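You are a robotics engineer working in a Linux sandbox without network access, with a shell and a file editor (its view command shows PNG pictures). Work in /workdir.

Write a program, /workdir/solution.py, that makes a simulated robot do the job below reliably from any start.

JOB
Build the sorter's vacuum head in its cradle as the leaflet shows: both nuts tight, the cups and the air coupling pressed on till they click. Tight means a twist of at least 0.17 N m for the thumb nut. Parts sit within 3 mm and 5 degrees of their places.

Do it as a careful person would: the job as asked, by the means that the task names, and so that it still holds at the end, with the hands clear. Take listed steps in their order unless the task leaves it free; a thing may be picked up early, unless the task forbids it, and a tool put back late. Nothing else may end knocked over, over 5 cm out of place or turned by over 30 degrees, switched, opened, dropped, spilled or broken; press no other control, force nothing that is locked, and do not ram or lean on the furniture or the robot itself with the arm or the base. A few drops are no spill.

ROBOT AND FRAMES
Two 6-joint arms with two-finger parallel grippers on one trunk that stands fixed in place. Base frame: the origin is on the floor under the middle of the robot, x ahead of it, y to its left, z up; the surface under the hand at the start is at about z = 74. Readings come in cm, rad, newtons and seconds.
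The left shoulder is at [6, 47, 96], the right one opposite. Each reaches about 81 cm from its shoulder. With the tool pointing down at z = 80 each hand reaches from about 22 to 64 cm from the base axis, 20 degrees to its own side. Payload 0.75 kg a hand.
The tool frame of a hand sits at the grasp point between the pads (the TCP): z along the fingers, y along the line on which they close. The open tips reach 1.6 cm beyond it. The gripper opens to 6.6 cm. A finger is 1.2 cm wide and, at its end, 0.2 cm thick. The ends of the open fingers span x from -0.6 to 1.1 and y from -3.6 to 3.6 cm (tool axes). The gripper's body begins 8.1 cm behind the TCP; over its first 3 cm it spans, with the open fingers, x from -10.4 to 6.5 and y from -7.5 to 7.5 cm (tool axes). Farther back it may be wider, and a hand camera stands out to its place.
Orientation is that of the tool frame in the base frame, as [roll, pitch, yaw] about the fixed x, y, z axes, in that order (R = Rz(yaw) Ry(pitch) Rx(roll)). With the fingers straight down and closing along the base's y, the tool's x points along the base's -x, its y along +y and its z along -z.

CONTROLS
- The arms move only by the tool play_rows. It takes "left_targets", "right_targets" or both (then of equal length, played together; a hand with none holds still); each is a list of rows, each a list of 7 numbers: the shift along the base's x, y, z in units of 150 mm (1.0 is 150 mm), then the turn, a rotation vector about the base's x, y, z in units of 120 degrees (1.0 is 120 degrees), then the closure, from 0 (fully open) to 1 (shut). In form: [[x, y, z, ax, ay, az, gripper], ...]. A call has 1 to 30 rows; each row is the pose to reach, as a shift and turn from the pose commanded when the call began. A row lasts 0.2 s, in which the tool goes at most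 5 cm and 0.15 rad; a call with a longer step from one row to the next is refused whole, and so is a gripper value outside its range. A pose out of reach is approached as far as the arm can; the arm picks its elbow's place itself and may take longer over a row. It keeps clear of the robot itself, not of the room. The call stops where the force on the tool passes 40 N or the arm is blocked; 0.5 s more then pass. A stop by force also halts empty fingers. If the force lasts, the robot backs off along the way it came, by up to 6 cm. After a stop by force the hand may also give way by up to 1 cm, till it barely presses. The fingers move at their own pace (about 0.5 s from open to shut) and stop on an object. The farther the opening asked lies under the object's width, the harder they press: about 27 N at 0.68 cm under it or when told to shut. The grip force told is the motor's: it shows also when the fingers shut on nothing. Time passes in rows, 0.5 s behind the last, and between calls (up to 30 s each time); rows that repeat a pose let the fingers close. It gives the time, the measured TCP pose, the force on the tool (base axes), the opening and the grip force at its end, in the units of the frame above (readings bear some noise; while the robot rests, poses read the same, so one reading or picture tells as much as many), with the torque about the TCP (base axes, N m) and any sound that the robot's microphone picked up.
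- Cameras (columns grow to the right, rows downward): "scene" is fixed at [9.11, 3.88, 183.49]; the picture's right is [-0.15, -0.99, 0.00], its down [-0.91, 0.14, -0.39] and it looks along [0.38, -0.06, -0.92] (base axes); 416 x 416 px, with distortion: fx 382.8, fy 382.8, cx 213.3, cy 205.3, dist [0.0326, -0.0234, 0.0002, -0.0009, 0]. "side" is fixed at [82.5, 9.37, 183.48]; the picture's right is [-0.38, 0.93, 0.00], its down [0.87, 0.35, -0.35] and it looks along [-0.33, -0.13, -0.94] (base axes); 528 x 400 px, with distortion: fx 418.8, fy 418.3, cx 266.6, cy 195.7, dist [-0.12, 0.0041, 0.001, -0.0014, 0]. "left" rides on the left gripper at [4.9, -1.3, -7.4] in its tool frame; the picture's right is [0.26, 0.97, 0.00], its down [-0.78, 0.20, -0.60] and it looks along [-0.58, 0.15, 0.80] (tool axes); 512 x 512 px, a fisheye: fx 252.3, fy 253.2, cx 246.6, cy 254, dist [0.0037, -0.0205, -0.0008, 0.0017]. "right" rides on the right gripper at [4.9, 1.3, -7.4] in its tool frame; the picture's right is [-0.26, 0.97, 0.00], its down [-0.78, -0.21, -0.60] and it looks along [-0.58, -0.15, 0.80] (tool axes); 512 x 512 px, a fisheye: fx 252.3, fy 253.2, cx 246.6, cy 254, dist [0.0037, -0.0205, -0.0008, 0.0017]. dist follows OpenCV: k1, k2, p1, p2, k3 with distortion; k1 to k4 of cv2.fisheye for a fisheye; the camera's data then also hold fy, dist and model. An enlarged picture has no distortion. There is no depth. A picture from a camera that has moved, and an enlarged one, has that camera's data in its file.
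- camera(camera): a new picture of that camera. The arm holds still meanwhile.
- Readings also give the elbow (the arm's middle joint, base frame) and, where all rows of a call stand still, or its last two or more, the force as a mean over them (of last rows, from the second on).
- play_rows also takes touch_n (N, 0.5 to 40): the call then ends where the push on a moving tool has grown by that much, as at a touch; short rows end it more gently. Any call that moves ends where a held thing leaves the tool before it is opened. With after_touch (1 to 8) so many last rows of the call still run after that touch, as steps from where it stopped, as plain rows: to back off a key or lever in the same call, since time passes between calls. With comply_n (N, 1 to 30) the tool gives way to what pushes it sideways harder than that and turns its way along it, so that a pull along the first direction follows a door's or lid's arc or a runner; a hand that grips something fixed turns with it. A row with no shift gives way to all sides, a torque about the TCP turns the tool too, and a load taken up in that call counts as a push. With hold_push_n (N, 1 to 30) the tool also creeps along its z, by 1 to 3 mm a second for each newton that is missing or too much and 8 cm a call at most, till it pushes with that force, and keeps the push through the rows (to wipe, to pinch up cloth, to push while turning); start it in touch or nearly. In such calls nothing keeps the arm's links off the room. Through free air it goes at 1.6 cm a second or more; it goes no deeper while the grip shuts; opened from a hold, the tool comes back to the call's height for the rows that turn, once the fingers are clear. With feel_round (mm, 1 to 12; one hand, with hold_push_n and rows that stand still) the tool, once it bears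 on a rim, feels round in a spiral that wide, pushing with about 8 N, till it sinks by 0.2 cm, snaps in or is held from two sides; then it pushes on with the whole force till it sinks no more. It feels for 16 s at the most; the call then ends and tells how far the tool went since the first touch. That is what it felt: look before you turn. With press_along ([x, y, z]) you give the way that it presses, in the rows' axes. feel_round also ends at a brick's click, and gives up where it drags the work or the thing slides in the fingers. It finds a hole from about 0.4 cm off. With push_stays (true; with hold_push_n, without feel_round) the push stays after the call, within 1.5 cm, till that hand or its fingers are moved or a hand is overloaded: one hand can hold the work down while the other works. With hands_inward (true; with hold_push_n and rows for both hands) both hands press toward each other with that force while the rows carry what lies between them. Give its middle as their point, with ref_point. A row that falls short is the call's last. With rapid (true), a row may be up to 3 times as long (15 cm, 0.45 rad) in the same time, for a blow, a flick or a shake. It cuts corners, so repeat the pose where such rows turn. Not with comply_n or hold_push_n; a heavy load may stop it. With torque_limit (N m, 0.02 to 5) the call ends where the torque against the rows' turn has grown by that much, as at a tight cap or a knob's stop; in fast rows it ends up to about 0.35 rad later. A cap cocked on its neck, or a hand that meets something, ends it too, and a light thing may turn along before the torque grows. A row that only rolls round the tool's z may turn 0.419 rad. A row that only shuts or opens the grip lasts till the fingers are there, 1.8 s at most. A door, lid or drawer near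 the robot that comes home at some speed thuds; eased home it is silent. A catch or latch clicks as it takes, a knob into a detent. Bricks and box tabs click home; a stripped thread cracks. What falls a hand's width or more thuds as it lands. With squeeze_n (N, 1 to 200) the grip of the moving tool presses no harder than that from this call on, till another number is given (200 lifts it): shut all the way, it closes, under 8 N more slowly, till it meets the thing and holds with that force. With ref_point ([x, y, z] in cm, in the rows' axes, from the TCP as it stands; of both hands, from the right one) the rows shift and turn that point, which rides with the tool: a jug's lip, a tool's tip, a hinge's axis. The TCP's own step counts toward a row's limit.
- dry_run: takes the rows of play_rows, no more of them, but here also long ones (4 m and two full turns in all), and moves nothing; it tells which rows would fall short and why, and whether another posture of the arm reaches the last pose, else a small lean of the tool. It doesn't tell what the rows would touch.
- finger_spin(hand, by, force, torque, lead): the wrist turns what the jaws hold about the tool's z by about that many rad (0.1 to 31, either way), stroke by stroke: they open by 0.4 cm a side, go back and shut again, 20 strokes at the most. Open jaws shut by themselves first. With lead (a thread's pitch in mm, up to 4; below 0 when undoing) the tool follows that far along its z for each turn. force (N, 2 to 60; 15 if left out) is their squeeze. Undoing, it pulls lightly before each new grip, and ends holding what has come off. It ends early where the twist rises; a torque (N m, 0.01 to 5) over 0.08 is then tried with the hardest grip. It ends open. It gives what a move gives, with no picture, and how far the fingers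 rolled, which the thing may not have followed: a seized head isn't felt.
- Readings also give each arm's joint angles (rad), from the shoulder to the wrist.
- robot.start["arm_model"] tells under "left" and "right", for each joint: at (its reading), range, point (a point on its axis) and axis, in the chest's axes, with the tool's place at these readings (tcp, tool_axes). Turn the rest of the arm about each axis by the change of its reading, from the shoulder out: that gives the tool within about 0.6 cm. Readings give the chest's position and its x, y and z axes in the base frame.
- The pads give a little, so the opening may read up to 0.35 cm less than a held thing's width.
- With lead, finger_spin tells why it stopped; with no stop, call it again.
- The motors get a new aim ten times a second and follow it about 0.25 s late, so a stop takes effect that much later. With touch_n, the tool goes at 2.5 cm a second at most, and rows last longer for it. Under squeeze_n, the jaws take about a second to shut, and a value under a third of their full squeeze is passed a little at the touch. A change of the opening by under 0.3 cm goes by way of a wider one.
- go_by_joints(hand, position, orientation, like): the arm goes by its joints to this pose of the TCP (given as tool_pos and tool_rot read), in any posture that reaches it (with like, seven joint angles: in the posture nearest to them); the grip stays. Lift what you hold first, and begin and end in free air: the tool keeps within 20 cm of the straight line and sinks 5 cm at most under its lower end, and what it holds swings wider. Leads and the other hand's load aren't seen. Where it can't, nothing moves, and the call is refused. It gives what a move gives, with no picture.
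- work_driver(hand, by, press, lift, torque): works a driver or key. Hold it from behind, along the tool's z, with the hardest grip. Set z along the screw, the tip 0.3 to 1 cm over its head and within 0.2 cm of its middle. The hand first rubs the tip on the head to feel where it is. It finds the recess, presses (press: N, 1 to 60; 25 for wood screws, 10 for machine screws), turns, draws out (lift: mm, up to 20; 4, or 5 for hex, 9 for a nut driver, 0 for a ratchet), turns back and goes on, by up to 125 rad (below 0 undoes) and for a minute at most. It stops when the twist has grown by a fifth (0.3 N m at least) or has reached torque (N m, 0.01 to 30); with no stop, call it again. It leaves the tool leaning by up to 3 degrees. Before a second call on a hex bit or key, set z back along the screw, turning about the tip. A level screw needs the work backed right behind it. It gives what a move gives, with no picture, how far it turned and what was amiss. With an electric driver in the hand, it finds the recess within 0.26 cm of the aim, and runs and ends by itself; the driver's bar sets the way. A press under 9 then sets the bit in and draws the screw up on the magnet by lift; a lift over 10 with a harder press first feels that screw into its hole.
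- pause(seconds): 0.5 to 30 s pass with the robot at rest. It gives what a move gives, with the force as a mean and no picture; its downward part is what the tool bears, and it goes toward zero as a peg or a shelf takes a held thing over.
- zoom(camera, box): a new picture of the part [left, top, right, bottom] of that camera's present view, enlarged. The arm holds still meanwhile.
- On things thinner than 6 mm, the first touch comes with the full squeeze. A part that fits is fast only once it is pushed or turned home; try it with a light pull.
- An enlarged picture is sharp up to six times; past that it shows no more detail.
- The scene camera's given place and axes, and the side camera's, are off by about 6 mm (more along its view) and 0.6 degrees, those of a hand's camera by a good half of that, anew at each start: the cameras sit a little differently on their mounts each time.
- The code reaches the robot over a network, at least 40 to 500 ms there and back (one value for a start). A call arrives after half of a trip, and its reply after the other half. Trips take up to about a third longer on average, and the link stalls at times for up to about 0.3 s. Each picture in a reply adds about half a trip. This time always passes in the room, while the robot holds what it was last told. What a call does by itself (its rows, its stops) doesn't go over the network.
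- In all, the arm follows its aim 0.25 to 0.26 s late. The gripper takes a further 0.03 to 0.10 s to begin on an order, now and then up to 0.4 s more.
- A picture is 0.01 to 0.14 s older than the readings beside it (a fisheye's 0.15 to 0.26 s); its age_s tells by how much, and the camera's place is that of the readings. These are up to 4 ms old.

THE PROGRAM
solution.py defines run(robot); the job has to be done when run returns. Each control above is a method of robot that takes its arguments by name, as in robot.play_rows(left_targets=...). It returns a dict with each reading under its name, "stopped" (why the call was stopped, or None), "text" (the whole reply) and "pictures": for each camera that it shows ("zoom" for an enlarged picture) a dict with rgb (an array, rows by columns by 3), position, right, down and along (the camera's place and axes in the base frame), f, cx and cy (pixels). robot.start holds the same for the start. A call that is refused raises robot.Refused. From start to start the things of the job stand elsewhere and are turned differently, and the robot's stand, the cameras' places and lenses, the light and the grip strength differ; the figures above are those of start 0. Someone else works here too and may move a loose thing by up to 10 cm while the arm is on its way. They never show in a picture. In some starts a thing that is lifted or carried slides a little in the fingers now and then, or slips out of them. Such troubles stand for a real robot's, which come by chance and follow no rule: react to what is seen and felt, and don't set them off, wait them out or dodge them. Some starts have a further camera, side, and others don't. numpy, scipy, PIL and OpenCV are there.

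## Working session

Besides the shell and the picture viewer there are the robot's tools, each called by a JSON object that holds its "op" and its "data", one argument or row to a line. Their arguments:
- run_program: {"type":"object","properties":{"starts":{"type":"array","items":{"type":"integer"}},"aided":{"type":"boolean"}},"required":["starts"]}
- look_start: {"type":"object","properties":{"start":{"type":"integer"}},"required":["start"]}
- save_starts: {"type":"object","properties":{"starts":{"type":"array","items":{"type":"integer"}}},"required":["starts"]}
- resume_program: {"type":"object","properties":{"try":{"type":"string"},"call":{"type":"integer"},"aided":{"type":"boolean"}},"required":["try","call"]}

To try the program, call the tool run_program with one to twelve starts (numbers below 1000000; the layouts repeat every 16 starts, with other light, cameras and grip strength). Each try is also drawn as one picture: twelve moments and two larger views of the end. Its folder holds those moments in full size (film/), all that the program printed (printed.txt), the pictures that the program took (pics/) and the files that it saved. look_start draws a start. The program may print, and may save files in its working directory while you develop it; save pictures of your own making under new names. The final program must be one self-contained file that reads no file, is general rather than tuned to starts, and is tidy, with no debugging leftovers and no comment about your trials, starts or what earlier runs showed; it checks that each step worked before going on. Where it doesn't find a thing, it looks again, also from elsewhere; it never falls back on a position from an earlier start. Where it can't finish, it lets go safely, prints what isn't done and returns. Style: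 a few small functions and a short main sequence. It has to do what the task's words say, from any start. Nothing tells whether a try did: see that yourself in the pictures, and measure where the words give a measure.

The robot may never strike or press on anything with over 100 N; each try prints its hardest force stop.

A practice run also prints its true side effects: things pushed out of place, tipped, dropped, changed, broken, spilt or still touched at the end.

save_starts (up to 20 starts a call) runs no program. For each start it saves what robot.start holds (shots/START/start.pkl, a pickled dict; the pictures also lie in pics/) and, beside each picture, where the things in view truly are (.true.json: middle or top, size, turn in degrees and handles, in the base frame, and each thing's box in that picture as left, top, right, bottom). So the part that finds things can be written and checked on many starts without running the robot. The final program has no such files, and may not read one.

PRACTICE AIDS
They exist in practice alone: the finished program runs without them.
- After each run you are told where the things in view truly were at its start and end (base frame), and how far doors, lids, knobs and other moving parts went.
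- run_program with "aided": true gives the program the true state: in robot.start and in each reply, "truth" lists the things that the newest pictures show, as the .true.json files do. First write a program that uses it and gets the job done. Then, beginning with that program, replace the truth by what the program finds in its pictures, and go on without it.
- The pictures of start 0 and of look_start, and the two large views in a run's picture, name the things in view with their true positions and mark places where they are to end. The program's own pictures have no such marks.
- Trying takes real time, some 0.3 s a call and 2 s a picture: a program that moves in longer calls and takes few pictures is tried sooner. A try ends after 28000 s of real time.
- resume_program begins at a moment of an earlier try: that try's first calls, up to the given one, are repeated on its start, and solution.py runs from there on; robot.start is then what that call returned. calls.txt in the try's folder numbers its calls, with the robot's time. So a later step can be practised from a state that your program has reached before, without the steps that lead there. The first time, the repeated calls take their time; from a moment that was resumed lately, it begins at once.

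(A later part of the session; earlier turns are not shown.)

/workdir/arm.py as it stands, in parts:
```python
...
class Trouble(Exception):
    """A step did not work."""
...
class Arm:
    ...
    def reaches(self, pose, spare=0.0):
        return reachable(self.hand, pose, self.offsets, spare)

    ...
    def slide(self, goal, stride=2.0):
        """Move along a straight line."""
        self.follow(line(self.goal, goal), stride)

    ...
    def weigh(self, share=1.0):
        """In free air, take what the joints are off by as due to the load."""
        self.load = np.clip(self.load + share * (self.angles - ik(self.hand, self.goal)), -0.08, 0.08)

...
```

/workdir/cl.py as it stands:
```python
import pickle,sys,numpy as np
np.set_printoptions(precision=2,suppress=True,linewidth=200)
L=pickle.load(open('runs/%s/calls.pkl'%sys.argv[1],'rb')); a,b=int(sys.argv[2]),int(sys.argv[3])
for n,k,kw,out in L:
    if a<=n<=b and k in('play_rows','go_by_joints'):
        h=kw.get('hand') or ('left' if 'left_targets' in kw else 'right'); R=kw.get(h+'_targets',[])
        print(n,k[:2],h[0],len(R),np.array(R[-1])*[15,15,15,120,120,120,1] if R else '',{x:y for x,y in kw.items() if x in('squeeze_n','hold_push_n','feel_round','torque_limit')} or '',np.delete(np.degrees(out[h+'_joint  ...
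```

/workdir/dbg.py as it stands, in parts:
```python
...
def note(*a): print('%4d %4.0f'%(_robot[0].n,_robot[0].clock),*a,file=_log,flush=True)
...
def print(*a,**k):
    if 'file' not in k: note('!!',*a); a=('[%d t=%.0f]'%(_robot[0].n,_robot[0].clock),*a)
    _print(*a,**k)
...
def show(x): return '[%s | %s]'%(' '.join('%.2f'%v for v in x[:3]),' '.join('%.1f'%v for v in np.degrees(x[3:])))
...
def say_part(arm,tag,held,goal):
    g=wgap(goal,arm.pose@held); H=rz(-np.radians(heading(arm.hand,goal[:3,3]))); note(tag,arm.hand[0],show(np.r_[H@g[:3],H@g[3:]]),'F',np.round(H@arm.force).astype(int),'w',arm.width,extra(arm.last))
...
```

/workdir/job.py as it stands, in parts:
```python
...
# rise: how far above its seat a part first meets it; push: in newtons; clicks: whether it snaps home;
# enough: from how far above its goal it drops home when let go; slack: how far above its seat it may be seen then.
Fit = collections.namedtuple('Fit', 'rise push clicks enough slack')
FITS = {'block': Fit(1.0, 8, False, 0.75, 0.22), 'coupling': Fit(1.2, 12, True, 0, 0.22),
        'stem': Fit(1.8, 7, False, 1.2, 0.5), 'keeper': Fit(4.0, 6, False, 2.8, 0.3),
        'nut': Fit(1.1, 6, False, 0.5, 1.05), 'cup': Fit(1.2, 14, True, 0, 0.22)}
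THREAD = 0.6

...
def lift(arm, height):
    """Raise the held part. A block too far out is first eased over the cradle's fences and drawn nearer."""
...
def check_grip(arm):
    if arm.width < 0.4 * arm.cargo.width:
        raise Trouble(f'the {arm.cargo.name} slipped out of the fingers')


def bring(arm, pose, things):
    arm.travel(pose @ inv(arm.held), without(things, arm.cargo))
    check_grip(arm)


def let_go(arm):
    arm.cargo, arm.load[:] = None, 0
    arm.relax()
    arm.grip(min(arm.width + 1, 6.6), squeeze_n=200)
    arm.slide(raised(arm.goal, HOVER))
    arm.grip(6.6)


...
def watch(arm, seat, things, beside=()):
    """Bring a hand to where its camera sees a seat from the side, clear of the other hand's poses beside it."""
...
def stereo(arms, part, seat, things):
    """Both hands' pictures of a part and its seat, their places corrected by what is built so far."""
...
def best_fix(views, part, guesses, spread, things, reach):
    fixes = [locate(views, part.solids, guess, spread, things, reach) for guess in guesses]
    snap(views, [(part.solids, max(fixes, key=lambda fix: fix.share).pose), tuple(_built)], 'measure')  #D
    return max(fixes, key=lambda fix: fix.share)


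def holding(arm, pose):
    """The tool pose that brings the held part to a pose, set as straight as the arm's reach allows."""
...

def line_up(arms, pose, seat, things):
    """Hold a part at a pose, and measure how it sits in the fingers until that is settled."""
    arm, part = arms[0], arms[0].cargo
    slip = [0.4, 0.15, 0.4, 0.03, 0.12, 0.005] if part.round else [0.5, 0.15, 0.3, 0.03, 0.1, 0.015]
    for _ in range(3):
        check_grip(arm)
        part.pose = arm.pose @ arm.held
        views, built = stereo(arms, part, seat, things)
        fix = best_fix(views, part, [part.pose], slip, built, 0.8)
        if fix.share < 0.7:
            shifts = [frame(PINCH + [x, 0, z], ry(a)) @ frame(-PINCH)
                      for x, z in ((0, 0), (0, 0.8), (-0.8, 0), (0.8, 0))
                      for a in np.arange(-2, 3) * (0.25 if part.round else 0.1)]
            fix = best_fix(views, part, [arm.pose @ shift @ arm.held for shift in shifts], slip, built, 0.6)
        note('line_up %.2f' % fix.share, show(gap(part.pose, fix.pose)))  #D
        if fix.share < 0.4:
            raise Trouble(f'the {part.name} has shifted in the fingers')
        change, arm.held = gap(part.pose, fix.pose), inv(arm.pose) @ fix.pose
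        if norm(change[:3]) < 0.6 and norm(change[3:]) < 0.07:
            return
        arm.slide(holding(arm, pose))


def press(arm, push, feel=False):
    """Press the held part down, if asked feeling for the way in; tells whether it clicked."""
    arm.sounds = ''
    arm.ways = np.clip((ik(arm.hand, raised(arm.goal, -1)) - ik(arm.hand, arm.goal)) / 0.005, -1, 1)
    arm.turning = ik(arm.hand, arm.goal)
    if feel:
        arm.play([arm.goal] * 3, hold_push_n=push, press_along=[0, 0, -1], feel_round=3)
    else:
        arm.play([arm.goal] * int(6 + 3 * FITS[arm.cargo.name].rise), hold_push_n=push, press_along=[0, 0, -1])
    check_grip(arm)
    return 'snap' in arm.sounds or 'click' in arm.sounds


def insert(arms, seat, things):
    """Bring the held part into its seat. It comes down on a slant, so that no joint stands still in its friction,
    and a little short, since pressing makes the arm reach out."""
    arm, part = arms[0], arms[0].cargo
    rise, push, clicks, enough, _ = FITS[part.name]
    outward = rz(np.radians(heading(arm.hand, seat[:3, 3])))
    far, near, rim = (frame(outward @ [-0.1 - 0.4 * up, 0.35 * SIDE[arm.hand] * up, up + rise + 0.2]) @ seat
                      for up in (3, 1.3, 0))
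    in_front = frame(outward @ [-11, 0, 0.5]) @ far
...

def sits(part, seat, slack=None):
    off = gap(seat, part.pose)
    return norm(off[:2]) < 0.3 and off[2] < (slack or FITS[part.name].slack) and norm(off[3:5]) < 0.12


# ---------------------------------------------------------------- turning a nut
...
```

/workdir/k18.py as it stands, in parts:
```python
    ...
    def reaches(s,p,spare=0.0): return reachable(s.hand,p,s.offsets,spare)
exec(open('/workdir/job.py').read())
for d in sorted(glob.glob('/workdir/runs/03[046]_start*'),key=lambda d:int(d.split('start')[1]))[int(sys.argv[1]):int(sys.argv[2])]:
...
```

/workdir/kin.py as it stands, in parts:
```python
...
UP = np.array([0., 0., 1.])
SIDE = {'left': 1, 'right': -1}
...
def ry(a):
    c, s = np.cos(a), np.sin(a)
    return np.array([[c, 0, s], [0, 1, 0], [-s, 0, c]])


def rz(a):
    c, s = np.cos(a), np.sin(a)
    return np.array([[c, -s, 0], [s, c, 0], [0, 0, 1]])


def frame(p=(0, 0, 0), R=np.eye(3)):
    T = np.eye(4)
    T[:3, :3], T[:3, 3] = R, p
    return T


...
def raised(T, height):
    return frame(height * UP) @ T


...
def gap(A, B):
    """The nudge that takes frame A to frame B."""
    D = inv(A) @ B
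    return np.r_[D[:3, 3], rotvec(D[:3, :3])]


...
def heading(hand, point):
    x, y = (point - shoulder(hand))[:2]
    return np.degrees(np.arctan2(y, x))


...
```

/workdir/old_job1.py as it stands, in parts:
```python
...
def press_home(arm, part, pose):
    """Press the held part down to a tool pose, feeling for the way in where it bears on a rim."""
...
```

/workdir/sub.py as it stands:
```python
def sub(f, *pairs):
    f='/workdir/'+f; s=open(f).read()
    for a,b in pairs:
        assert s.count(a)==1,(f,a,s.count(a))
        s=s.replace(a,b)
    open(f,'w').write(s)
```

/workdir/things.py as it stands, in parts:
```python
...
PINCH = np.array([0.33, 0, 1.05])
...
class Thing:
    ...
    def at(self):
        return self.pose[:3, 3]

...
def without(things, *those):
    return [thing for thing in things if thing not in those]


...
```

View /tmp/m.png

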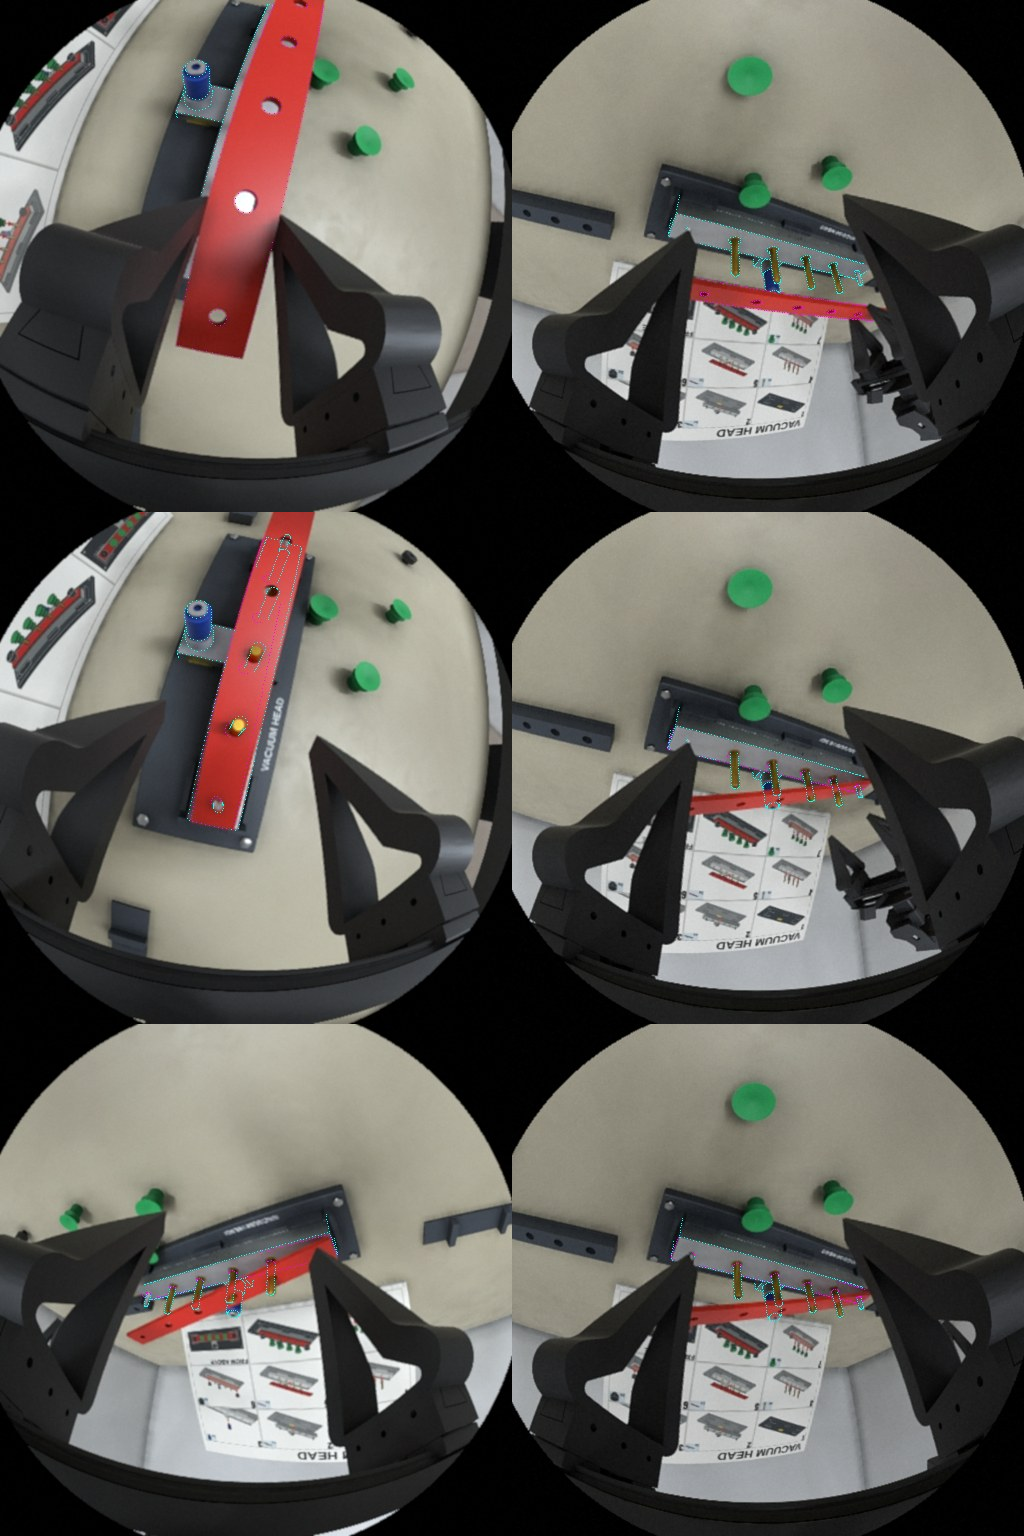

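```bash
cd /workdir && for d in runs/04[147]_start* runs/036_start*; do awk -v d=$(basename $d) '/route keeper/{p=1} /== done keeper/{p=0} p && /pressed|near|seated|line_up/{print d, $0}' $d/log.txt; done | cut -c1-175 | sed 's/stopped in row 3 (left)//' > /tmp/k.txt; grep -c pressed /tmp/k.txt; grep -E "near|pressed|seated" /tmp/k.txt | sed 's/_start/_/; s/ w 2\.[0-9]*//' | awk '{$2="";$3=""; print}' | head -170
```

```text
48
041_27   near l [-0.06 -0.02 0.15 | -0.0 -0.2 0.1] F [-12 -2 1]
041_27   pressed l [0.01 0.06 0.81 | -0.1 -0.7 0.0] F [ 0 1 -2]
041_27   seated keeper 0.82 [-0.05 0.04 0.12 | -1.0 -0.6 0.2]
041_29   near l [-0.07 0.07 -0.03 | 0.0 0.0 0.4] F [-11 -2 2]
041_29   pressed l [0.05 0.01 0.48 | -0.7 -1.0 0.3] F [ 7 2 -1]
041_29   seated keeper 0.91 [0.05 0.01 -0.06 | -0.1 -0.1 0.1]
041_30   near l [-0.11 -0.02 -0.12 | -0.2 0.2 0.3] F [-9 -3 2]
041_30   pressed l [0.13 -0.03 0.58 | -0.2 -0.9 -0.1] F [-12 -3 1]
041_30   seated keeper 0.83 [-0.02 0.08 0.08 | -2.1 -0.5 0.1]
041_31   near l [-0.17 0.15 -0.02 | -0.3 0.1 0.3] F [-11 -2 0]
041_31   pressed l [0.09 0.03 0.49 | -0.4 -1.0 0.1] F [-4 -2 0]
041_31   seated keeper 0.85 [-0.04 0.03 0.03 | -4.1 -0.5 0.1]
041_32   near l [-0.13 -0.02 0.04 | -0.3 -0.1 0.0] F [-10 -3 1]
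041_32   pressed l [0.01 0.03 0.60 | -1.0 -1.3 -0.1] F [ 5 2 -2]
041_32   seated keeper 0.82 [-0.02 0.06 0.19 | -0.9 -0.3 -0.0]
041_33   near l [-0.14 0.06 -0.10 | 0.2 0.0 0.1] F [-11 -2 2]
041_33   pressed l [0.10 0.03 0.70 | -0.6 -0.8 -0.1] F [-13 -2 0]
041_33   seated keeper 0.86 [-0.02 0.07 0.11 | -2.1 -0.5 -0.0]
041_34   near l [-0.13 0.30 0.12 | 0.1 -0.4 0.2] F [-11 -3 1]
041_34   pressed l [0.04 0.07 1.46 | -0.2 -0.8 0.1] F [-11 -3 0]
041_34   seated keeper 0.91 [0.01 -0.05 -0.03 | 1.0 -0.2 -0.1]
041_35   near l [-0.11 0.04 0.00 | 0.0 -0.2 -0.1] F [-12 -4 0]
041_35   pressed l [-0.05 0.04 0.51 | -0.0 -0.3 -0.0] F [-11 -2 1]
041_35   seated keeper 0.86 [0.01 0.05 0.14 | -2.0 -0.5 0.1]
041_36   near l [-0.06 -0.03 0.12 | -0.1 -0.1 0.2] F [-11 -2 2]
041_36   pressed l [0.16 -0.01 0.67 | -0.7 -1.0 0.3] F [-15 -3 0]
041_36   seated keeper 0.87 [-0.02 0.04 0.12 | -2.8 -0.3 0.1]
041_37   near l [-0.16 0.08 -0.14 | 0.1 0.3 0.3] F [-11 -3 1]
041_37   pressed l [0.14 -0.01 0.92 | -0.9 -2.0 -0.3] F [3 3 8]
041_37   seated keeper 0.84 [-0.01 0.04 0.05 | -1.4 -0.8 0.0]
041_38   near l [-0.18 -0.13 -0.09 | -0.4 0.4 -0.0] F [-11 -2 2]
041_38   pressed l [-0.14 -0.01 0.38 | -0.8 0.2 0.3] F [6 4 1]
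041_38   seated keeper 0.89 [-0.04 -0.02 -0.04 | -0.4 -0.0 0.3]
041_39   near l [-0.29 -0.06 -0.03 | 0.0 0.2 -0.3] F [-12 -3 1]
041_39   pressed l [0.02 -0.04 0.80 | -0.7 -0.7 -0.1] F [-12 -3 0]
041_39   seated keeper 0.91 [0.05 0.03 -0.08 | 0.5 -0.2 -0.0]
044_40   near l [-0.19 -0.06 -0.05 | 0.1 0.3 -0.2] F [-13 -4 2]
044_40   pressed l [0.05 0.01 0.73 | -0.2 -0.8 -0.0] F [8 3 2]
044_40   seated keeper 0.89 [0.06 0.01 -0.03 | -0.2 0.1 0.1]
044_41   near l [-0.27 0.18 -0.09 | -0.1 0.2 -0.0] F [-11 -3 2]
044_41   pressed l [-0.09 -0.04 0.65 | -1.0 -0.5 0.2] F [6 1 2]
044_41   seated keeper 0.92 [-0.02 -0.02 -0.01 | -0.8 -0.2 -0.0]
044_42   near l [-0.12 -0.02 0.11 | 0.0 -0.1 0.1] F [-11 -3 2]
044_42   pressed l [0.09 -0.01 0.32 | -0.4 -1.1 0.0] F [5 2 4]
044_42   seated keeper 0.86 [0.04 0.01 0.06 | -3.9 -0.5 -0.1]
044_43   near l [0.22 -0.06 0.07 | -0.3 -0.3 -0.1] F [-13 -3 0]
044_43   pressed l [0.12 -0.02 1.04 | -0.5 0.2 -0.2] F [-17 -3 0]
044_43   seated keeper 0.87 [0.04 -0.00 -0.04 | -0.0 -0.1 0.1]
044_44   near l [-0.02 -0.07 0.18 | -0.5 -0.3 0.1] F [-11 -4 2]
044_44   pressed l [0.13 -0.09 0.97 | -0.6 -1.1 -0.3] F [-14 -4 2]
044_44   seated keeper 0.89 [0.04 0.02 -0.03 | -0.6 -0.0 0.0]
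044_45   near l [-0.14 -0.06 0.02 | -0.1 0.1 0.2] F [-10 -2 1]
044_45   pressed l [0.15 0.00 0.37 | -0.1 -1.4 0.1] F [4 1 1]
044_45   seated keeper 0.84 [0.01 0.06 0.07 | -3.8 -0.4 0.0]
044_46   near l [0.08 0.11 0.09 | 0.1 -0.1 0.1] F [0 0 1]
044_46   pressed l [-0.00 -0.06 0.32 | -0.4 -0.6 -0.4] F [-11 -3 1]
044_46   seated keeper 0.81 [-0.01 0.10 0.10 | -1.8 -0.5 0.0]
044_47   near l [-0.09 -0.03 0.01 | -0.2 0.2 -0.2] F [-12 -3 1]
044_47   pressed l [0.09 0.03 0.67 | -0.4 -1.4 -0.6] F [8 4 1]
044_47   seated keeper 0.93 [0.05 0.01 -0.03 | -0.3 -0.1 -0.3]
044_48   near l [-0.15 0.03 0.13 | -0.1 -0.2 0.2] F [-12 -4 1]
044_48   pressed l [-0.03 0.04 0.55 | -0.4 -0.7 0.2] F [-3 1 0]
044_48   seated keeper 0.91 [0.04 0.02 -0.09 | 1.9 -0.0 0.2]
044_49   near l [-0.13 0.07 -0.06 | -0.0 0.2 0.3] F [-12 -2 0]
044_49   pressed l [0.10 -0.12 0.16 | -0.8 -1.0 -0.3] F [-11 -3 2]
044_49   seated keeper 0.83 [0.02 0.07 0.04 | -4.6 -0.3 0.0]
044_49   seated keeper 0.93 [0.07 0.03 -0.11 | 1.4 -0.1 -0.1]
044_50   near l [-0.03 -0.00 0.03 | 0.0 -0.1 0.4] F [-11 -2 2]
044_50   pressed l [0.15 -0.01 0.54 | 0.1 -1.2 -0.2] F [-1 0 0]
044_50   seated keeper 0.88 [0.05 0.01 -0.09 | 2.2 0.0 -0.1]
044_51   near l [-0.11 -0.05 -0.04 | 0.1 0.2 -0.1] F [-13 -3 1]
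044_51   pressed l [0.10 -0.01 0.59 | -0.6 -1.0 0.1] F [-4 -1 0]
044_51   seated keeper 0.84 [-0.03 0.03 0.09 | -1.6 -0.6 0.1]
047_52   near l [-0.28 -0.15 -0.10 | -0.2 0.0 0.2] F [-10 -2 1]
047_52   pressed l [0.14 -0.09 4.19 | -0.4 -1.1 0.6] F [3 1 2]
047_52   near l [-0.04 0.23 -0.09 | 0.0 -0.0 0.6] F [-11 -2 1]
047_52   pressed l [-0.11 0.12 2.08 | -2.1 -2.5 -0.2] F [-2 -1 -1] went: [-0.06, 0.19, -1.29] / : SANK
047_52   seated keeper 0.45 [0.04 0.33 -0.30 | -1.2 1.2 1.2]
047_52   seated keeper 0.29 [0.04 -0.08 -0.09 | -0.9 0.5 -0.0]
047_52   seated keeper 0.30 [0.03 -0.10 -0.10 | -0.8 0.5 0.0]
047_52   seated keeper 0.34 [0.04 -0.12 -0.07 | 0.6 0.3 -0.0]
047_52   seated keeper 0.29 [0.04 -0.08 -0.09 | -0.4 0.5 0.0]
047_52   seated keeper 0.31 [0.04 -0.09 -0.09 | -0.9 0.4 0.0]
047_52   seated keeper 0.27 [0.04 -0.08 -0.11 | -0.5 0.6 0.0]
047_53   near l [-0.28 -0.14 -0.07 | -0.3 0.2 0.1] F [-11 -2 2]
047_53   pressed l [0.01 -0.10 2.28 | -0.4 -0.9 -0.0] F [-10 -3 0]
047_53   seated keeper 0.82 [-0.07 0.03 0.05 | -4.6 -0.3 0.1]
047_54   near l [-0.19 -0.00 0.02 | 0.3 -0.1 0.2] F [-8 -2 1]
047_54   pressed l [-0.04 -0.13 0.73 | -0.3 -1.1 -0.1] F [ 7 2 -1]
047_54   seated keeper 0.85 [0.08 -0.00 -0.08 | 0.0 -0.2 0.2]
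047_55   near l [-0.09 0.12 0.07 | -0.2 -0.2 0.2] F [-11 -3 0]
047_55   pressed l [0.10 -0.03 0.61 | -0.5 -1.4 -0.2] F [7 3 0]
047_55   seated keeper 0.89 [0.06 0.00 -0.05 | 0.1 -0.1 -0.1]
047_56   near l [-0.18 -0.01 -0.15 | -0.0 0.1 -0.2] F [-12 -3 1]
047_56   pressed l [0.05 -0.03 0.33 | -0.7 0.0 0.0] F [-5 -1 0]
047_56   seated keeper 0.86 [-0.01 0.01 0.05 | -4.8 -0.3 0.0]
047_57   near l [-0.21 0.15 -0.04 | -0.1 0.2 0.0] F [-10 -3 2]
047_57   pressed l [0.01 -0.09 0.59 | -1.0 -1.1 -0.5] F [-3 -1 1]
047_57   seated keeper 0.91 [0.05 0.01 -0.04 | -0.4 -0.1 -0.2]
047_58   near l [-0.09 -0.04 0.01 | -0.1 -0.0 -0.2] F [-11 -3 2]
047_58   pressed l [0.09 0.01 0.75 | -0.4 -0.9 -0.1] F [-10 -3 1]
047_58   seated keeper 0.84 [0.00 0.05 0.10 | -1.7 -0.6 0.1]
047_59   near l [-0.21 0.13 -0.11 | -0.1 0.0 -0.0] F [-9 -2 2]
047_59   pressed l [0.05 0.03 0.67 | -0.6 -0.8 0.2] F [ 5 1 -1]
047_59   seated keeper 0.80 [-0.02 0.07 -0.02 | -3.5 -0.5 0.2]
047_60   near l [-0.25 0.04 -0.06 | -0.2 0.1 -0.2] F [-12 -3 1]
047_60   pressed l [-0.00 0.04 0.71 | -0.3 -0.9 -0.1] F [-6 -1 0]
047_60   seated keeper 0.80 [-0.03 0.05 0.11 | -1.8 -0.7 0.1]
047_61   near l [-0.17 -0.06 -0.04 | 0.0 -0.2 0.0] F [-10 -3 1]
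047_61   pressed l [-0.04 0.07 0.51 | -0.4 -0.4 0.3] F [-4 -1 -2]
047_61   seated keeper 0.86 [-0.03 -0.01 -0.08 | 1.3 -0.0 0.1]
047_62   near l [0.05 0.07 -0.03 | -0.1 -0.1 0.4] F [-11 -2 1]
047_62   pressed l [0.05 0.02 0.68 | -0.4 -0.3 0.0] F [-6 -2 -1]
047_62   seated keeper 0.85 [-0.03 0.04 0.10 | -1.9 -0.7 0.0]
047_63   near l [-0.07 0.06 -0.11 | -0.0 0.1 0.1] F [-12 -2 3]
047_63   pressed l [0.23 -0.09 0.63 | -0.5 -1.1 -0.3] F [-15 -4 1]
047_63   seated keeper 0.85 [-0.03 0.03 0.08 | -2.0 -0.8 -0.0]
036_16   near l [-0.15 0.00 -0.03 | 0.1 -0.0 0.0] F [-12 -4 0]
036_16   pressed l [0.17 -0.03 0.82 | -0.8 -1.0 -0.2] F [-16 -4 0]
036_16   seated keeper 0.82 [0.05 0.02 -0.06 | -0.0 -0.0 -0.1]
036_17   near l [-0.15 -0.05 -0.09 | -0.2 -0.0 -0.2] F [-12 -3 0]
036_17   pressed l [0.10 -0.03 0.59 | -0.6 -1.1 0.0] F [7 3 3]
036_17   seated keeper 0.91 [0.03 -0.02 -0.03 | -0.2 -0.1 -0.1]
036_18   near l [-0.15 -0.01 -0.22 | -0.1 0.2 -0.1] F [-13 -2 1]
036_18   pressed l [0.08 -0.06 0.55 | -0.1 -1.4 -0.6] F [-1 0 2]
036_18   seated keeper 0.87 [0.05 0.04 -0.03 | -1.3 0.1 -0.1]
036_19   near l [-0.16 0.04 -0.04 | 0.0 -0.0 0.2] F [-8 -1 1]
036_19   pressed l [-0.02 -0.03 0.53 | -0.4 -0.8 -0.2] F [1 1 1]
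036_19   seated keeper 0.94 [-0.00 -0.00 -0.04 | -0.8 -0.0 0.2]
036_20   near l [-0.10 0.10 -0.02 | 0.1 0.1 0.2] F [-12 -2 0]
036_20   pressed l [0.08 0.00 0.55 | -0.4 -0.7 -0.0] F [-12 -3 0]
036_20   seated keeper 0.82 [0.03 0.03 0.07 | -2.6 -0.7 0.0]
036_22   near l [-0.06 0.11 -0.04 | -0.1 -0.1 0.1] F [-9 -2 2]
036_22   pressed l [0.04 0.06 0.64 | -0.2 -0.7 0.1] F [-6 -1 0]
036_22   seated keeper 0.86 [0.04 0.03 0.01 | -4.2 -0.3 0.3]
036_23   near l [-0.06 0.09 0.12 | -0.3 -0.3 0.2] F [-11 -3 1]
036_23   pressed l [0.03 0.01 0.91 | -0.9 -1.4 -0.3] F [0 1 0]
036_23   seated keeper 0.86 [-0.00 0.04 0.01 | -2.6 -0.6 -0.1]
036_24   near l [-0.04 0.15 0.09 | 0.1 -0.0 0.0] F [-14 -4 0]
036_24   pressed l [0.05 -0.03 0.52 | -0.6 -0.6 -0.2] F [-13 -2 -1]
036_24   seated keeper 0.85 [0.06 0.01 -0.05 | -1.5 -0.2 -0.1]
036_25   near l [-0.04 0.01 -0.10 | 0.0 0.2 0.1] F [-11 -2 1]
036_25   pressed l [0.12 -0.12 0.51 | -0.5 -1.2 -0.3] F [2 1 2]
036_25   seated keeper 0.82 [-0.01 0.03 0.12 | -1.3 -0.7 0.2]
036_26   near l [0.12 0.10 0.13 | -0.3 -0.2 0.1] F [-12 -3 1]
036_26   pressed l [0.10 0.04 2.38 | -0.7 -0.6 -0.4] F [-12 -2 0]
036_26   seated keeper 0.90 [-0.05 -0.05 -0.03 | 0.4 -0.1 -0.1]
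036_28   near l [-0.21 0.06 0.04 | -0.2 0.0 0.0] F [-12 -3 1]
036_28   pressed l [0.02 0.01 0.59 | -0.2 -1.0 -0.1] F [-9 -4 -1]
036_28   seated keeper 0.83 [-0.05 0.04 0.14 | -1.7 -0.5 -0.0]
```

```bash
cd /workdir && python cl.py 047_start63 571 597 | cut -c1-280; ls runs/047_start63/film; grep -h -B3 -A3 harder runs/044_start44/log.txt | cut -c1-220
```

```text
571 pl r 1 [ 0.    0.    0.   -0.   -0.   -0.    0.35] {'squeeze_n': 200} [  35.    60.4   44.9  -15.5   41.2 -159.7] [64.61, -10.28, 81.47] [-11.  -8.   2.] 4.3 
572 pl r 2 [-0.07  0.14  2.16  0.8  -1.19 -0.17  0.35]  [  35.    59.7   46.6  -16.    40.4 -159.3] [64.4, -10.48, 81.31] [ 8.  5. -4.] 4.3 
573 pl r 3 [-0.41 -0.21 -6.5  -1.23  1.88  0.21  0.35]  [  35.    63.1   47.3  -17.3   36.8 -157.4] [64.2, -10.6, 77.46] [-2. -3.  2.] 4.3 
574 pl r 3 [ 0.3   0.5  -0.3   0.62 -0.86  0.38  0.35]  [  35.2   64.1   46.3  -17.2   36.1 -157.7] [64.32, -10.13, 77.12] [-4. -4.  4.] 4.3 
575 pl r 1 [ 0.  0.  0. -0.  0.  0.  1.]  [  35.2   64.3   46.   -17.3   36.3 -157.6] [64.39, -10.12, 77.13] [-4. -4.  3.] 2.7 
576 pl r 4 [ 0.15  0.05  8.61  1.08 -1.4  -0.32  1.  ]  [  35.2   57.7   47.   -15.3   41.6 -160. ] [64.19, -10.18, 83.19] [ 2.  1. -4.] 2.7 
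577 pl r 25 [  -3.38   -0.41    2.88   70.81   40.65 -105.9     1.  ]  [ 32.9  50.8  51.5   3.2  48.1 -42.5] [61.13, -10.38, 86.59] [12.  8. -3.] 2.7 
578 pl r 25 [  -3.74    1.2     2.72   50.36   64.68 -116.24    1.  ]  [30.4 46.7 54.7 23.8 55.5 84.8] [57.39, -9.18, 89.36] [ 3.  2. -3.] 2.7 
579 pl r 8 [ -1.35   0.1   -4.7    6.1   23.96 -26.25   1.  ]  [ 29.7  48.5  56.5  29.3  56.4 114.7] [56.11, -9.02, 86.83] [-4. -2.  1.] 2.7 
580 pl l 25 [ 23.07 -45.98 -14.31  -3.8  -15.91 -60.98   0.  ]  [45.7 31.3 74.9  3.4 52.7  3.4] [44.94, 5.79, 91.59] [-6.  6.  0.] 6.6 
583 pl r 3 [ 0.1   1.46 -1.29  1.96 -1.76  0.4   1.  ]  [ 30.6  50.8  55.5  31.   53.5 113.3] [56.34, -7.69, 85.34] [-3. -2.  1.] 2.7 
584 pl r 3 [ 0.54  0.89 -0.01  1.34 -1.36  0.05  1.  ]  [ 31.   51.5  55.   31.9  51.7 112.5] [56.62, -6.93, 85.23] [-8. -6.  1.] 2.7 
585 pl r 3 [-0.21 -0.28 -0.52 -0.41  0.69 -0.11  1.  ] {'hold_push_n': 14, 'feel_round': 3} [ 30.8  53.3  57.3  37.3  46.8 107.3] [56.8, -6.43, 82.92] [-6. -4.  3.] 2.7 stopped in row 3 (right hand): it sank and bears again, or is held fro
586 go r 0   [ 30.8  53.3  57.3  37.4  46.8 107. ] [56.81, -6.43, 82.94] [-2. -1. -2.] 2.7 
587 pl r 9 [-0.21 -0.13 -1.33 -0.51  0.97 -0.1   1.  ] {'hold_push_n': 19} [ 30.7  53.9  57.7  40.2  44.8 105.1] [57.15, -6.07, 82.65] [-12. -10.  19.] 2.65 
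588 go r 0   [ 30.6  53.9  57.7  40.5  45.1 105. ] [57.13, -6.1, 82.67] [-0. -1.  2.] 2.65 
589 pl r 4 [ 0.08  0.    6.05  0.58 -1.14 -0.12  1.  ]  [ 30.6  53.5  56.1  37.   48.5 109. ] [56.86, -6.51, 83.32] [ 23.  15. -19.] 2.65 
590 pl r 3 [-1.15 -2.73 -0.23 -5.51  3.01  1.05  1.  ]  [ 30.3  53.3  56.4  36.2  49.5 109.2] [56.67, -6.96, 83.14] [-6. -4.  0.] 2.65 stopped in row 2 (right hand): the force on the tool passed its limit 
591 go r 0   [ 30.3  53.3  56.4  36.6  49.2 108.6] [56.74, -6.89, 83.21] [ 1.  1. -3.] 2.65 
592 pl l 25 [-23.07  45.98  14.31   3.8   15.91  60.98   0.  ]  [-19.9 -40.9 122.4   3.8  91.7   1.5] [22.32, 51.51, 107.24] [3. 2. 3.] 6.6 
593 pl r 3 [ 0.13  0.04  4.4   0.55 -1.11 -0.06  1.  ]  [ 30.3  50.2  55.8  34.9  51.7 111.2] [56.77, -6.94, 86.59] [ 1.  1. -4.] 2.65 
594 pl r 25 [-14.49 -21.74  -5.72  -9.35  -0.89 121.34   1.  ]  [26.  45.  70.4  1.8 99.4  2.9] [42.67, -28.39, 83.72] [-6. -2.  0.] 2.65 
595 pl r 1 [-0.12 -0.06 -1.26 -0.61  1.25 -0.    1.  ]  [26.  46.8 70.3  1.6 99.5  2.8] [42.36, -28.62, 82.46] [-7. -3.  2.] 2.65 
596 pl r 3 [ 0.18  0.08 -3.98  0.27 -0.37  0.16  1.  ]  [26.  51.3 69.8  1.6 95.5  2.8] [42.55, -28.56, 78.61] [-6. -2.  2.] 2.65 
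597 pl r 3 [-0.25 -0.11 -1.37 -0.89  0.47 -0.04  1.  ]  [26.2 53.  69.7  1.2 94.5  3.2] [42.38, -28.64, 77.21] [-4. -2.  3.] 2.65 
00_0s.png
01_42s.png
02_82s.png
03_135s.png
04_206s.png
05_295s.png
06_461s.png
07_638s.png
08_832s.png
09_973s.png
10_1141s.png
11_1311s.png
 562  993 line_up 0.83 [-0.02 0.06 -0.35 | -0.5 0.9 0.0]
 564  997 near r [-0.17 -0.19 -0.08 | -0.1 0.1 0.2] F [-12   2   0] w 2.47 
 566 1007 pressed r [0.67 0.01 -0.12 | 0.2 -2.8 1.2] F [10  0 -1] w 2.43 went: [0.11, 0.33, -1.0] / stopped in row 3 (right): SANK
 568 1010 harder r [1.56 -0.05 -0.39 | 0.1 -5.6 1.9] F [-6  0  1] w 2.39 
 571 1014 !! the right arm did not get there: stopped in row 3 (right hand): the force on the tool passed its limit at 40 N (the readings are from after the stop); the commanded pose is now the measured one; trying again
 576 1026 put r [-0.17 -0.42 -0.48 | -0.9 0.4 -0.2] F [-3 -5  3] w 2.39 
 586 1048    base 0.80 [0.00 -0.00 0.16 | -0.0 0.1 0.1]
```

```bash
cd /workdir && python - <<'E'
import glob,re,numpy as np
rows=[]
for f in sorted(glob.glob('runs/04[147]_start*/log.txt')+glob.glob('runs/036_start*/log.txt')):
    part=None; down=None; near=None;k=0
    for l in open(f):
        m=re.search(r' route (\w+)',l)
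        if m: part=m[1]; k=0; tilt=re.search(r'tilt (\d+)',l)[1]; qq=re.findall(r'\[([^\]]*)\]',l)[3]
        if ' down ' in l and '[' in l: down=re.search(r'\[(.*?)\|',l)[1]
        if ' near ' in l: near=re.search(r'\[(.*?)\]',l)[1]
        if ' pressed ' in l:
            k+=1
            if part in('cup','coupling') and 'snap' not in l: print(f[5:16],part,k,'down',down,'near',near,'->',l.split('pressed')[1].strip()[:120],qq)
            if part in ('cup','coupling'): rows.append((part,'snap' in l,*map(float,near.replace('|','').split()[:3]),*map(float,down.split())))
for p in ('cup','coupling'):
    a=np.array([r[1:] for r in rows if r[0]==p],float); print(p,len(a),a[:,0].mean(),'near mean',a[:,1:4].mean(0).round(2),'sd',a[:,1:4].std(0).round(2),'down',a[:,4:].mean(0).round(2),a[:,4:].std(0).round(2), np.sort(a[:,3])[-6:],np.sort(a[:,6])[-6:])
E
```

```text
036_start17 cup 1 down 0.04 -0.19 0.21  near -0.02 -0.28 0.02 | -0.2 0.1 -0.2 -> r [0.52 -0.02 0.30 | 0.5 -2.5 -0.8] F [-14   1   1] w 2.55 went: [-0.19, 0.12, -1.3] / stopped in row 3 (right): SANK  43.  60.  44.   7.  37. -11.
036_start24 cup 1 down -0.12 0.06 -0.25  near -0.12 0.18 -0.08 | 0.0 -0.2 -0.0 -> l [0.44 0.01 -0.43 | -0.1 -2.7 -0.0] F [-5  0  0] w 2.44 went: [0.02, -0.17, -1.36] / stopped in row 3 (left): SANK -38.  49.  61.  -2.  40.   3.
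036_start24 cup 1 down -0.20 -0.01 -0.06  near 0.23 -0.10 0.10 | 0.5 -0.5 -0.2 -> l [1.33 -0.11 -0.19 | 0.7 -3.1 -0.3] F [-2  0 -1] w 2.46 went: [0.58, -0.35, -1.29] / stopped in row 3 (left): SANK -38.  53.  53.  -1.  50.   3.
036_start24 cup 2 down -0.20 -0.01 -0.06  near -0.13 0.12 -0.00 | 1.4 18.3 0.0 -> l [0.63 0.00 0.26 | 1.2 16.2 0.1] F [-4  0  0] w 2.46 -38.  53.  53.  -1.  50.   3.
036_start24 cup 3 down -0.20 -0.01 -0.06  near -0.17 -0.01 0.06 | 1.3 24.0 0.2 -> l [0.62 -0.11 0.02 | 1.2 20.2 0.9] F [ 7  0 -1] w 2.44 went: [0.25, -0.27, -0.68] -38.  53.  53.  -1.  50.   3.
036_start24 cup 4 down -0.20 -0.01 -0.06  near 0.01 -0.06 0.02 | 1.6 46.2 1.0 -> l [0.69 -0.05 -0.51 | 1.4 44.2 1.2] F [ 0  0 -1] w 2.44 -38.  53.  53.  -1.  50.   3.
036_start24 cup 5 down -0.20 -0.01 -0.06  near 0.09 0.24 0.33 | 2.9 74.4 0.7 -> l [0.12 0.32 -0.82 | 4.3 73.8 1.4] F [2 0 0] w 2.38 left hand out of reach, approached as far as the arm can: row 3 (row -38.  53.  53.  -1.  50.   3.
036_start24 cup 6 down -0.20 -0.01 -0.06  near 0.26 0.47 0.57 | 6.6 120.6 -0.2 -> l [0.27 0.54 1.86 | 6.6 120.6 -0.1] F [ 3  2 -3] w 2.38 left hand out of reach, approached as far as the arm can: row 1  -38.  53.  53.  -1.  50.   3.
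041_start31 cup 1 down 0.12 0.09 0.01  near -0.39 0.02 -0.28 | 0.1 0.3 -0.1 -> r [-0.10 -0.10 -0.19 | 0.3 -1.4 -0.6] F [5 0 0] w 2.52 went: [0.1, -0.07, -1.31] / stopped in row 3 (right): SANK  38.  54.  54.  20.  41. 146.
041_start32 cup 1 down -0.25 -0.25 -0.44  near -0.14 -0.42 0.04 | 0.0 -0.1 0.0 -> r [-0.12 -0.56 0.94 | 0.4 -1.7 0.1] F [-1  0  0] w 2.38 went: [-0.13, -0.13, -0.32] 41. 57. 46. -1. 47.  2.
044_start44 cup 1 down -0.20 -0.03 -0.18  near -0.17 -0.19 -0.08 | -0.1 0.1 0.2 -> r [0.67 0.01 -0.12 | 0.2 -2.8 1.2] F [10  0 -1] w 2.43 went: [0.11, 0.33, -1.0] / stopped in row 3 (right): SANK 41. 55. 49. -1. 46.  2.
047_start63 cup 1 down 0.12 0.19 0.52  near -0.00 -0.01 0.43 | -0.2 -0.6 -0.1 -> r [0.65 0.26 -0.42 | 1.4 -3.2 -0.7] F [-2  1 -2] w 2.7 went: [0.2, 0.28, -1.35] / stopped in row 3 (right): SANK  30.  55.  52.  33.  54. 115.
cup 194 0.9381443298969072 near mean [-0.08 -0.01  0.02] sd [0.11 0.11 0.12] down [-0.04 -0.01 -0.05] [0.15 0.13 0.2 ] [0.31 0.33 0.43 0.48 0.5  0.57] [0.35 0.38 0.46 0.49 0.49 0.52]
coupling 47 1.0 near mean [-0.13 -0.03 -0.01] sd [0.09 0.1  0.07] down [0.07 0.02 0.01] [0.12 0.1  0.13] [0.07 0.08 0.09 0.1  0.1  0.14] [0.16 0.16 0.18 0.2  0.38 0.42]
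```

```bash
cd /workdir && mkdir -p keep/s047 && cp kin.py vis.py things.py see.py arm.py plan.py job.py dbg.py keep/s047/ && cat > /tmp/ed4.py <<'E'
import sys; sys.path.insert(0,'/workdir')
from sub import sub
s=open('/workdir/job.py').read()
a=s.index('def line_up('); b=s.index('def press(')
c=s.index('def insert('); d=s.index('def sits(')
sub('job.py',
("""# enough: from how far above its goal it drops home when let go; slack: how far above its seat it may be seen then.
Fit = collections.namedtuple('Fit', 'rise push clicks enough slack')
FITS = {'block': Fit(1.0, 8, False, 0.75, 0.22), 'coupling': Fit(1.2, 12, True, 0, 0.22),
        'stem': Fit(1.8, 7, False, 1.2, 0.5), 'keeper': Fit(4.0, 6, False, 2.8, 0.3),
        'nut': Fit(1.1, 6, False, 0.5, 1.05), 'cup': Fit(1.2, 14, True, 0, 0.22)}
""","""# enough: how far above its goal it counts as in; slack: how far above its seat it may be seen once it is let go;
# feel: the attempts in which the hand feels round for the way in.
Fit = collections.namedtuple('Fit', 'rise push clicks enough slack feel')
FITS = {'block': Fit(1.0, 8, False, 0.75, 0.22, (1, 3, 5)), 'coupling': Fit(1.2, 12, True, 0.7, 0.22, (0, 2, 4)),
        'stem': Fit(1.8, 7, False, 1.2, 0.5, (1, 3, 5)), 'keeper': Fit(4.0, 6, False, 2.8, 0.3, (3, 5)),
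        'nut': Fit(1.1, 6, False, 0.5, 1.05, (1, 3, 5)), 'cup': Fit(1.2, 14, True, 0.7, 0.22, (0, 2, 4))}
"""),
(s[a:b],'''def measure_held(arms, seat, things):
    """Measure how the held part sits in the fingers; tells whether it was seen."""
    arm, part = arms[0], arms[0].cargo
    slip = [0.4, 0.15, 0.4, 0.03, 0.12, 0.005] if part.round else [0.5, 0.15, 0.3, 0.03, 0.1, 0.015]
    check_grip(arm)
    part.pose = arm.pose @ arm.held
    views, built = stereo(arms, part, seat, things)
    fix = best_fix(views, part, [part.pose], slip, built, 0.8)
    if fix.share < 0.75:
        shifts = [frame(PINCH + [x, 0, z], ry(a)) @ frame(-PINCH)
                  for x, z in ((0, 0), (0, 0.8), (-0.8, 0), (0.8, 0))
                  for a in np.arange(-3, 4) * (0.18 if part.round else 0.08)]
        fix = best_fix(views, part, [arm.pose @ shift @ arm.held for shift in shifts], slip, built, 0.6)
    note('line_up %.2f' % fix.share, show(gap(part.pose, fix.pose)), 'seat', show(gap(seat, fix.pose)))  #D
    if fix.share > 0.4:
        part.pose, arm.held = fix.pose, inv(arm.pose) @ fix.pose
    return fix.share > 0.4


def line_up(arms, pose, seat, things):
    """Hold a part at a pose, and measure it until its place in the fingers is settled."""
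    arm = arms[0]
    for _ in range(3):
        before = arm.held
        if not measure_held(arms, seat, things):
            raise Trouble(f'the {arm.cargo.name} has shifted in the fingers')
        change = gap(before, arm.held)
        if norm(change[:3]) < 0.6 and norm(change[3:]) < 0.07:
            return
        arm.slide(holding(arm, pose))


'''),
(s[c:d],'''def press_home(arms, seat, things, attempt):
    """Press the held part into its seat; tells whether it is in.

    The hand also sinks when a part catches and turns in the fingers, so the parts that can do so are looked at."""
    arm, part, fit = arms[0], arms[0].cargo, FITS[arms[0].cargo.name]
    clicked = press(arm, fit.push, attempt in fit.feel)
    say_part(arm, 'pressed', arm.held, seat)  #D
    if fit.clicks and clicked:
        return True
    if fit.clicks or part.name == 'keeper':
        straight = measure_held(arms, seat, things) and sits(part, seat, fit.enough)
        note('straight', straight)  #D
        return straight and (not fit.clicks or press(arm, fit.push + 5))
    return (arm.pose @ arm.held - seat)[2, 3] < fit.enough


def insert(arms, seat, things):
    """Bring the held part into its seat. It comes down on a slant, so that no joint stands still in its friction,
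    and a little short, since pressing makes the arm reach out."""
    arm, part, rise = arms[0], arms[0].cargo, FITS[arms[0].cargo.name].rise
    outward = rz(np.radians(heading(arm.hand, seat[:3, 3])))
    far, near, rim = (frame(outward @ [-0.1 - 0.4 * up, 0.35 * SIDE[arm.hand] * up, up + rise + 0.2]) @ seat
                      for up in (3, 1.3, 0))
    in_front = frame(outward @ [-11, 0, 0.5]) @ far
    if not part.round and arm.reaches(in_front @ inv(arm.held)):
        bring(arm, in_front, things)
    bring(arm, far, things)
    watch(arms[1], seat, without(things, part), [pose @ inv(arm.held) for pose in (far, seat)])
    for attempt in range(6):
        line_up(arms, far, seat, things)
        arm.slide(holding(arm, near), stride=1.0)
        arm.weigh()
        arm.slide(holding(arm, rim), stride=1.0)
        say_part(arm, 'near', arm.held, raised(seat, rise + 0.2))  #D
        if press_home(arms, seat, things, attempt):
            part.pose = seat
            return let_go(arm)
        lift(arm, rise + 3 - (arm.pose @ arm.held - seat)[2, 3])
        say_part(arm, 'lifted', arm.held, seat)  #D
        arm.slide(holding(arm, far))
    raise Trouble(f'the {part.name} does not go in')


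def find_at_seat(arms, part, seat, things):
    """Measure a part that sits in or on its seat, the keeper also slanting on a stem; tells whether it is there."""
    part.pose = raised(seat, 0.3)
    views, built = stereo(arms, part, seat, things)
    guesses = [raised(seat, z) for z in np.arange(0, FITS[part.name].rise + 0.8, 0.5)]
    if part.name == 'keeper':
        guesses += [seat @ frame(13.5 * abs(slant) * UP, ry(slant)) for slant in (-0.25, -0.19, 0.19, 0.25)]
    part.pose, share, _ = best_fix(views, part, guesses, [0.2, 0.2, 0.3, 0.04, 0.04, 0.005], built, 0.35)
    note('seated', part.name, '%.2f' % share, show(gap(seat, part.pose)))  #D
    return share > (0.45 if part.round else 0.7)


'''),
("""    off = gap(seat, part.pose)
    return norm(off[:2]) < 0.3 and off[2] < (slack or FITS[part.name].slack) and norm(off[3:5]) < 0.12
""","""    off = gap(seat, part.pose)
    upright = norm(off[3:5]) < 0.12 and (part.round or abs(off[4]) < 0.05)
    return upright and norm(off[:2]) < 0.3 and off[2] < (slack or FITS[part.name].slack)
"""))
E
python /tmp/ed4.py && cat off.py k22.py | head -70; ls runs/047_start52/state*; grep -h "seated block" runs/04[147]_*/log.txt | cut -c1-100 | awk '{print $(NF-2),$(NF-1),$NF}' | sort -k2 -n | sed -n '1,3p;$p'
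```

```text
import pickle, glob, sys, os
src=''.join(open('/workdir/'+f).read() for f in ('kin.py','vis.py','things.py','see.py','arm.py','plan.py','job.py'))
exec('\n'.join(l for l in src.split('\n') if not l.endswith('#D')))
from PIL import Image
np.set_printoptions(precision=2,suppress=True,linewidth=170)
def show(x): return '[%s | %s]'%(' '.join('%.2f'%v for v in x[:3]),' '.join('%.1f'%v for v in np.degrees(x[3:])))
def wgap(A,B): return np.r_[B[:3,3]-A[:3,3],rotvec(B[:3,:3]@A[:3,:3].T)]
def load(f):
    D=pickle.load(open(f,'rb')); views=[]
    for d in D['views']:
        v=View({**d['lens'],'rgb':cv2.imdecode(d['png'],1)}); v.pose=d['pose']; v.table=d['table']; v.screens=[(whole_fingers(w),p) for w,p in d['screens']]; views.append(v)
    things=[]
    for n,p,fx in D['things']: things.append(Thing(n,p)); things[-1].fixed=fx
    return views,D['poses'],things
def draw(views,items,size=512):
    ims=[]
    for view in views:
        im=view.lens['rgb'].copy(); k0=size/im.shape[1]; im=cv2.resize(im,(size,size))
        for k,(solids,pose) in enumerate(items):
            rows=visible_edges(view,solids,pose,0.1 if view.focal[0]>500 else 0.3,[type('T',(),dict(solids=s,pose=p)) for s,p in items if s is not solids])
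            uv=view.pixels(carry(pose,rows[:,:3]))
            for u,v in (uv[view.shows(uv)]+.5)*k0-.5: im[int(round(v)),int(round(u))]=[(255,0,255),(0,255,255),(255,255,0),(255,128,0)][k%4]
        ims.append(im)
    return np.hstack(ims)
def marks(view,solids,pose,things=(),size=600,pad=25):
    rows=visible_edges(view,solids,pose,0.06 if view.focal[0]>400 else 0.3,things)
    if len(rows)<6: return cv2.resize(view.lens['rgb'],(size,size))
    m=match_edges(view,pose,rows,0.06); e=misfit([m],pose); uv=view.pixels(carry(pose,rows[:,:3]))
    c=(uv.min(0)+uv.max(0))/2; h=np.ptp(uv,axis=0).max()/2+pad; k=size/2/h
    im=cv2.warpAffine(view.lens['rgb'],np.array([[k,0,size/2-k*c[0]],[0,k,size/2-k*c[1]]]),(size,size),flags=cv2.INTER_CUBIC)
    im=np.clip(255*(im/255.)**0.7,0,255).astype(np.uint8)
    for p,err,con,w in zip((uv-c)*k+size/2,e,m.contrast,m.width):
        cv2.circle(im,(int(p[0]),int(p[1])),1,(255,255,255) if abs(err)<max(.6*w,1) and con>5.4 else (255,0,0) if con<=5.4 else (0,80,255),-1)
    return im
def sheet(ims,cols,f='/tmp/m.png'):
    ims=list(ims)
    while len(ims)%cols: ims.append(ims[0]*0)
    Image.fromarray(np.vstack([np.hstack(ims[i:i+cols]) for i in range(0,len(ims),cols)])).save(f)
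def cases(tag,name,runs='030'):
    for f in sorted(glob.glob(f'/workdir/runs/{runs}*/log.txt')):
        cur=None
        for l in open(f):
            w=l.split()
            if len(w)<4: continue
            if w[2]=='route': cur=w[3]
            if w[2]==tag and (cur if tag=='line_up' else w[3])==name:
                import re
                sh=max(float(x) for x in re.findall(r'(-?\d\.\d\d)[LU^]',l)) if tag=='inspect' else float(w[3 if tag=='line_up' else 4])
                yield sh,f[:-7]+'o%04d_%s.pkl'%(int(w[0]),'inspect' if tag=='inspect' else 'measure')
exec(open('/workdir/off.py').read())
import time
def arms_of(run):
    S=pickle.load(open(sorted(glob.glob(f'runs/{run}/state*.pkl'))[0],'rb')); out=[]
    for d in S['arms']:
        a=Arm.__new__(Arm); a.__dict__.update(d); out.append(a)
    return out
if __name__=='__main__':
  run,n=sys.argv[1],int(sys.argv[2])
  views,poses,things=load(f'runs/{run}/o{n:04d}_inspect.pkl'); arms=arms_of(run)
  block=[t for t in things if t.name=='block'][0]; block.pose=poses[0]; others=without(things,block)
  print([(t.name,t.at) for t in things if norm(t.at-block.at)<18]); print(block.at,np.degrees(Rotation.from_matrix(block.pose[:3,:3]).as_euler('xyz')))
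  for up in (0,0.5,1,2.6):
    for angle in np.arange(0,16,1)*0.05:
        H=holds(arms,block,raised(rolled(block.pose,angle),up),others,1.4)
        if H: print(up,'%.2f'%angle,{(k[0].hand,k[1]):round(h.cost,1) for k,h in H.items()})
runs/047_start52/state0046.pkl
runs/047_start52/state0069.pkl
runs/047_start52/state0094.pkl
runs/047_start52/state0117.pkl
runs/047_start52/state0140.pkl
runs/047_start52/state0163.pkl
runs/047_start52/state0187.pkl
-0.1 -0.2 -0.1]
-0.1 -0.2 -0.1]
0.1 -0.2 -0.1]
0.3 0.1 -0.1]
```

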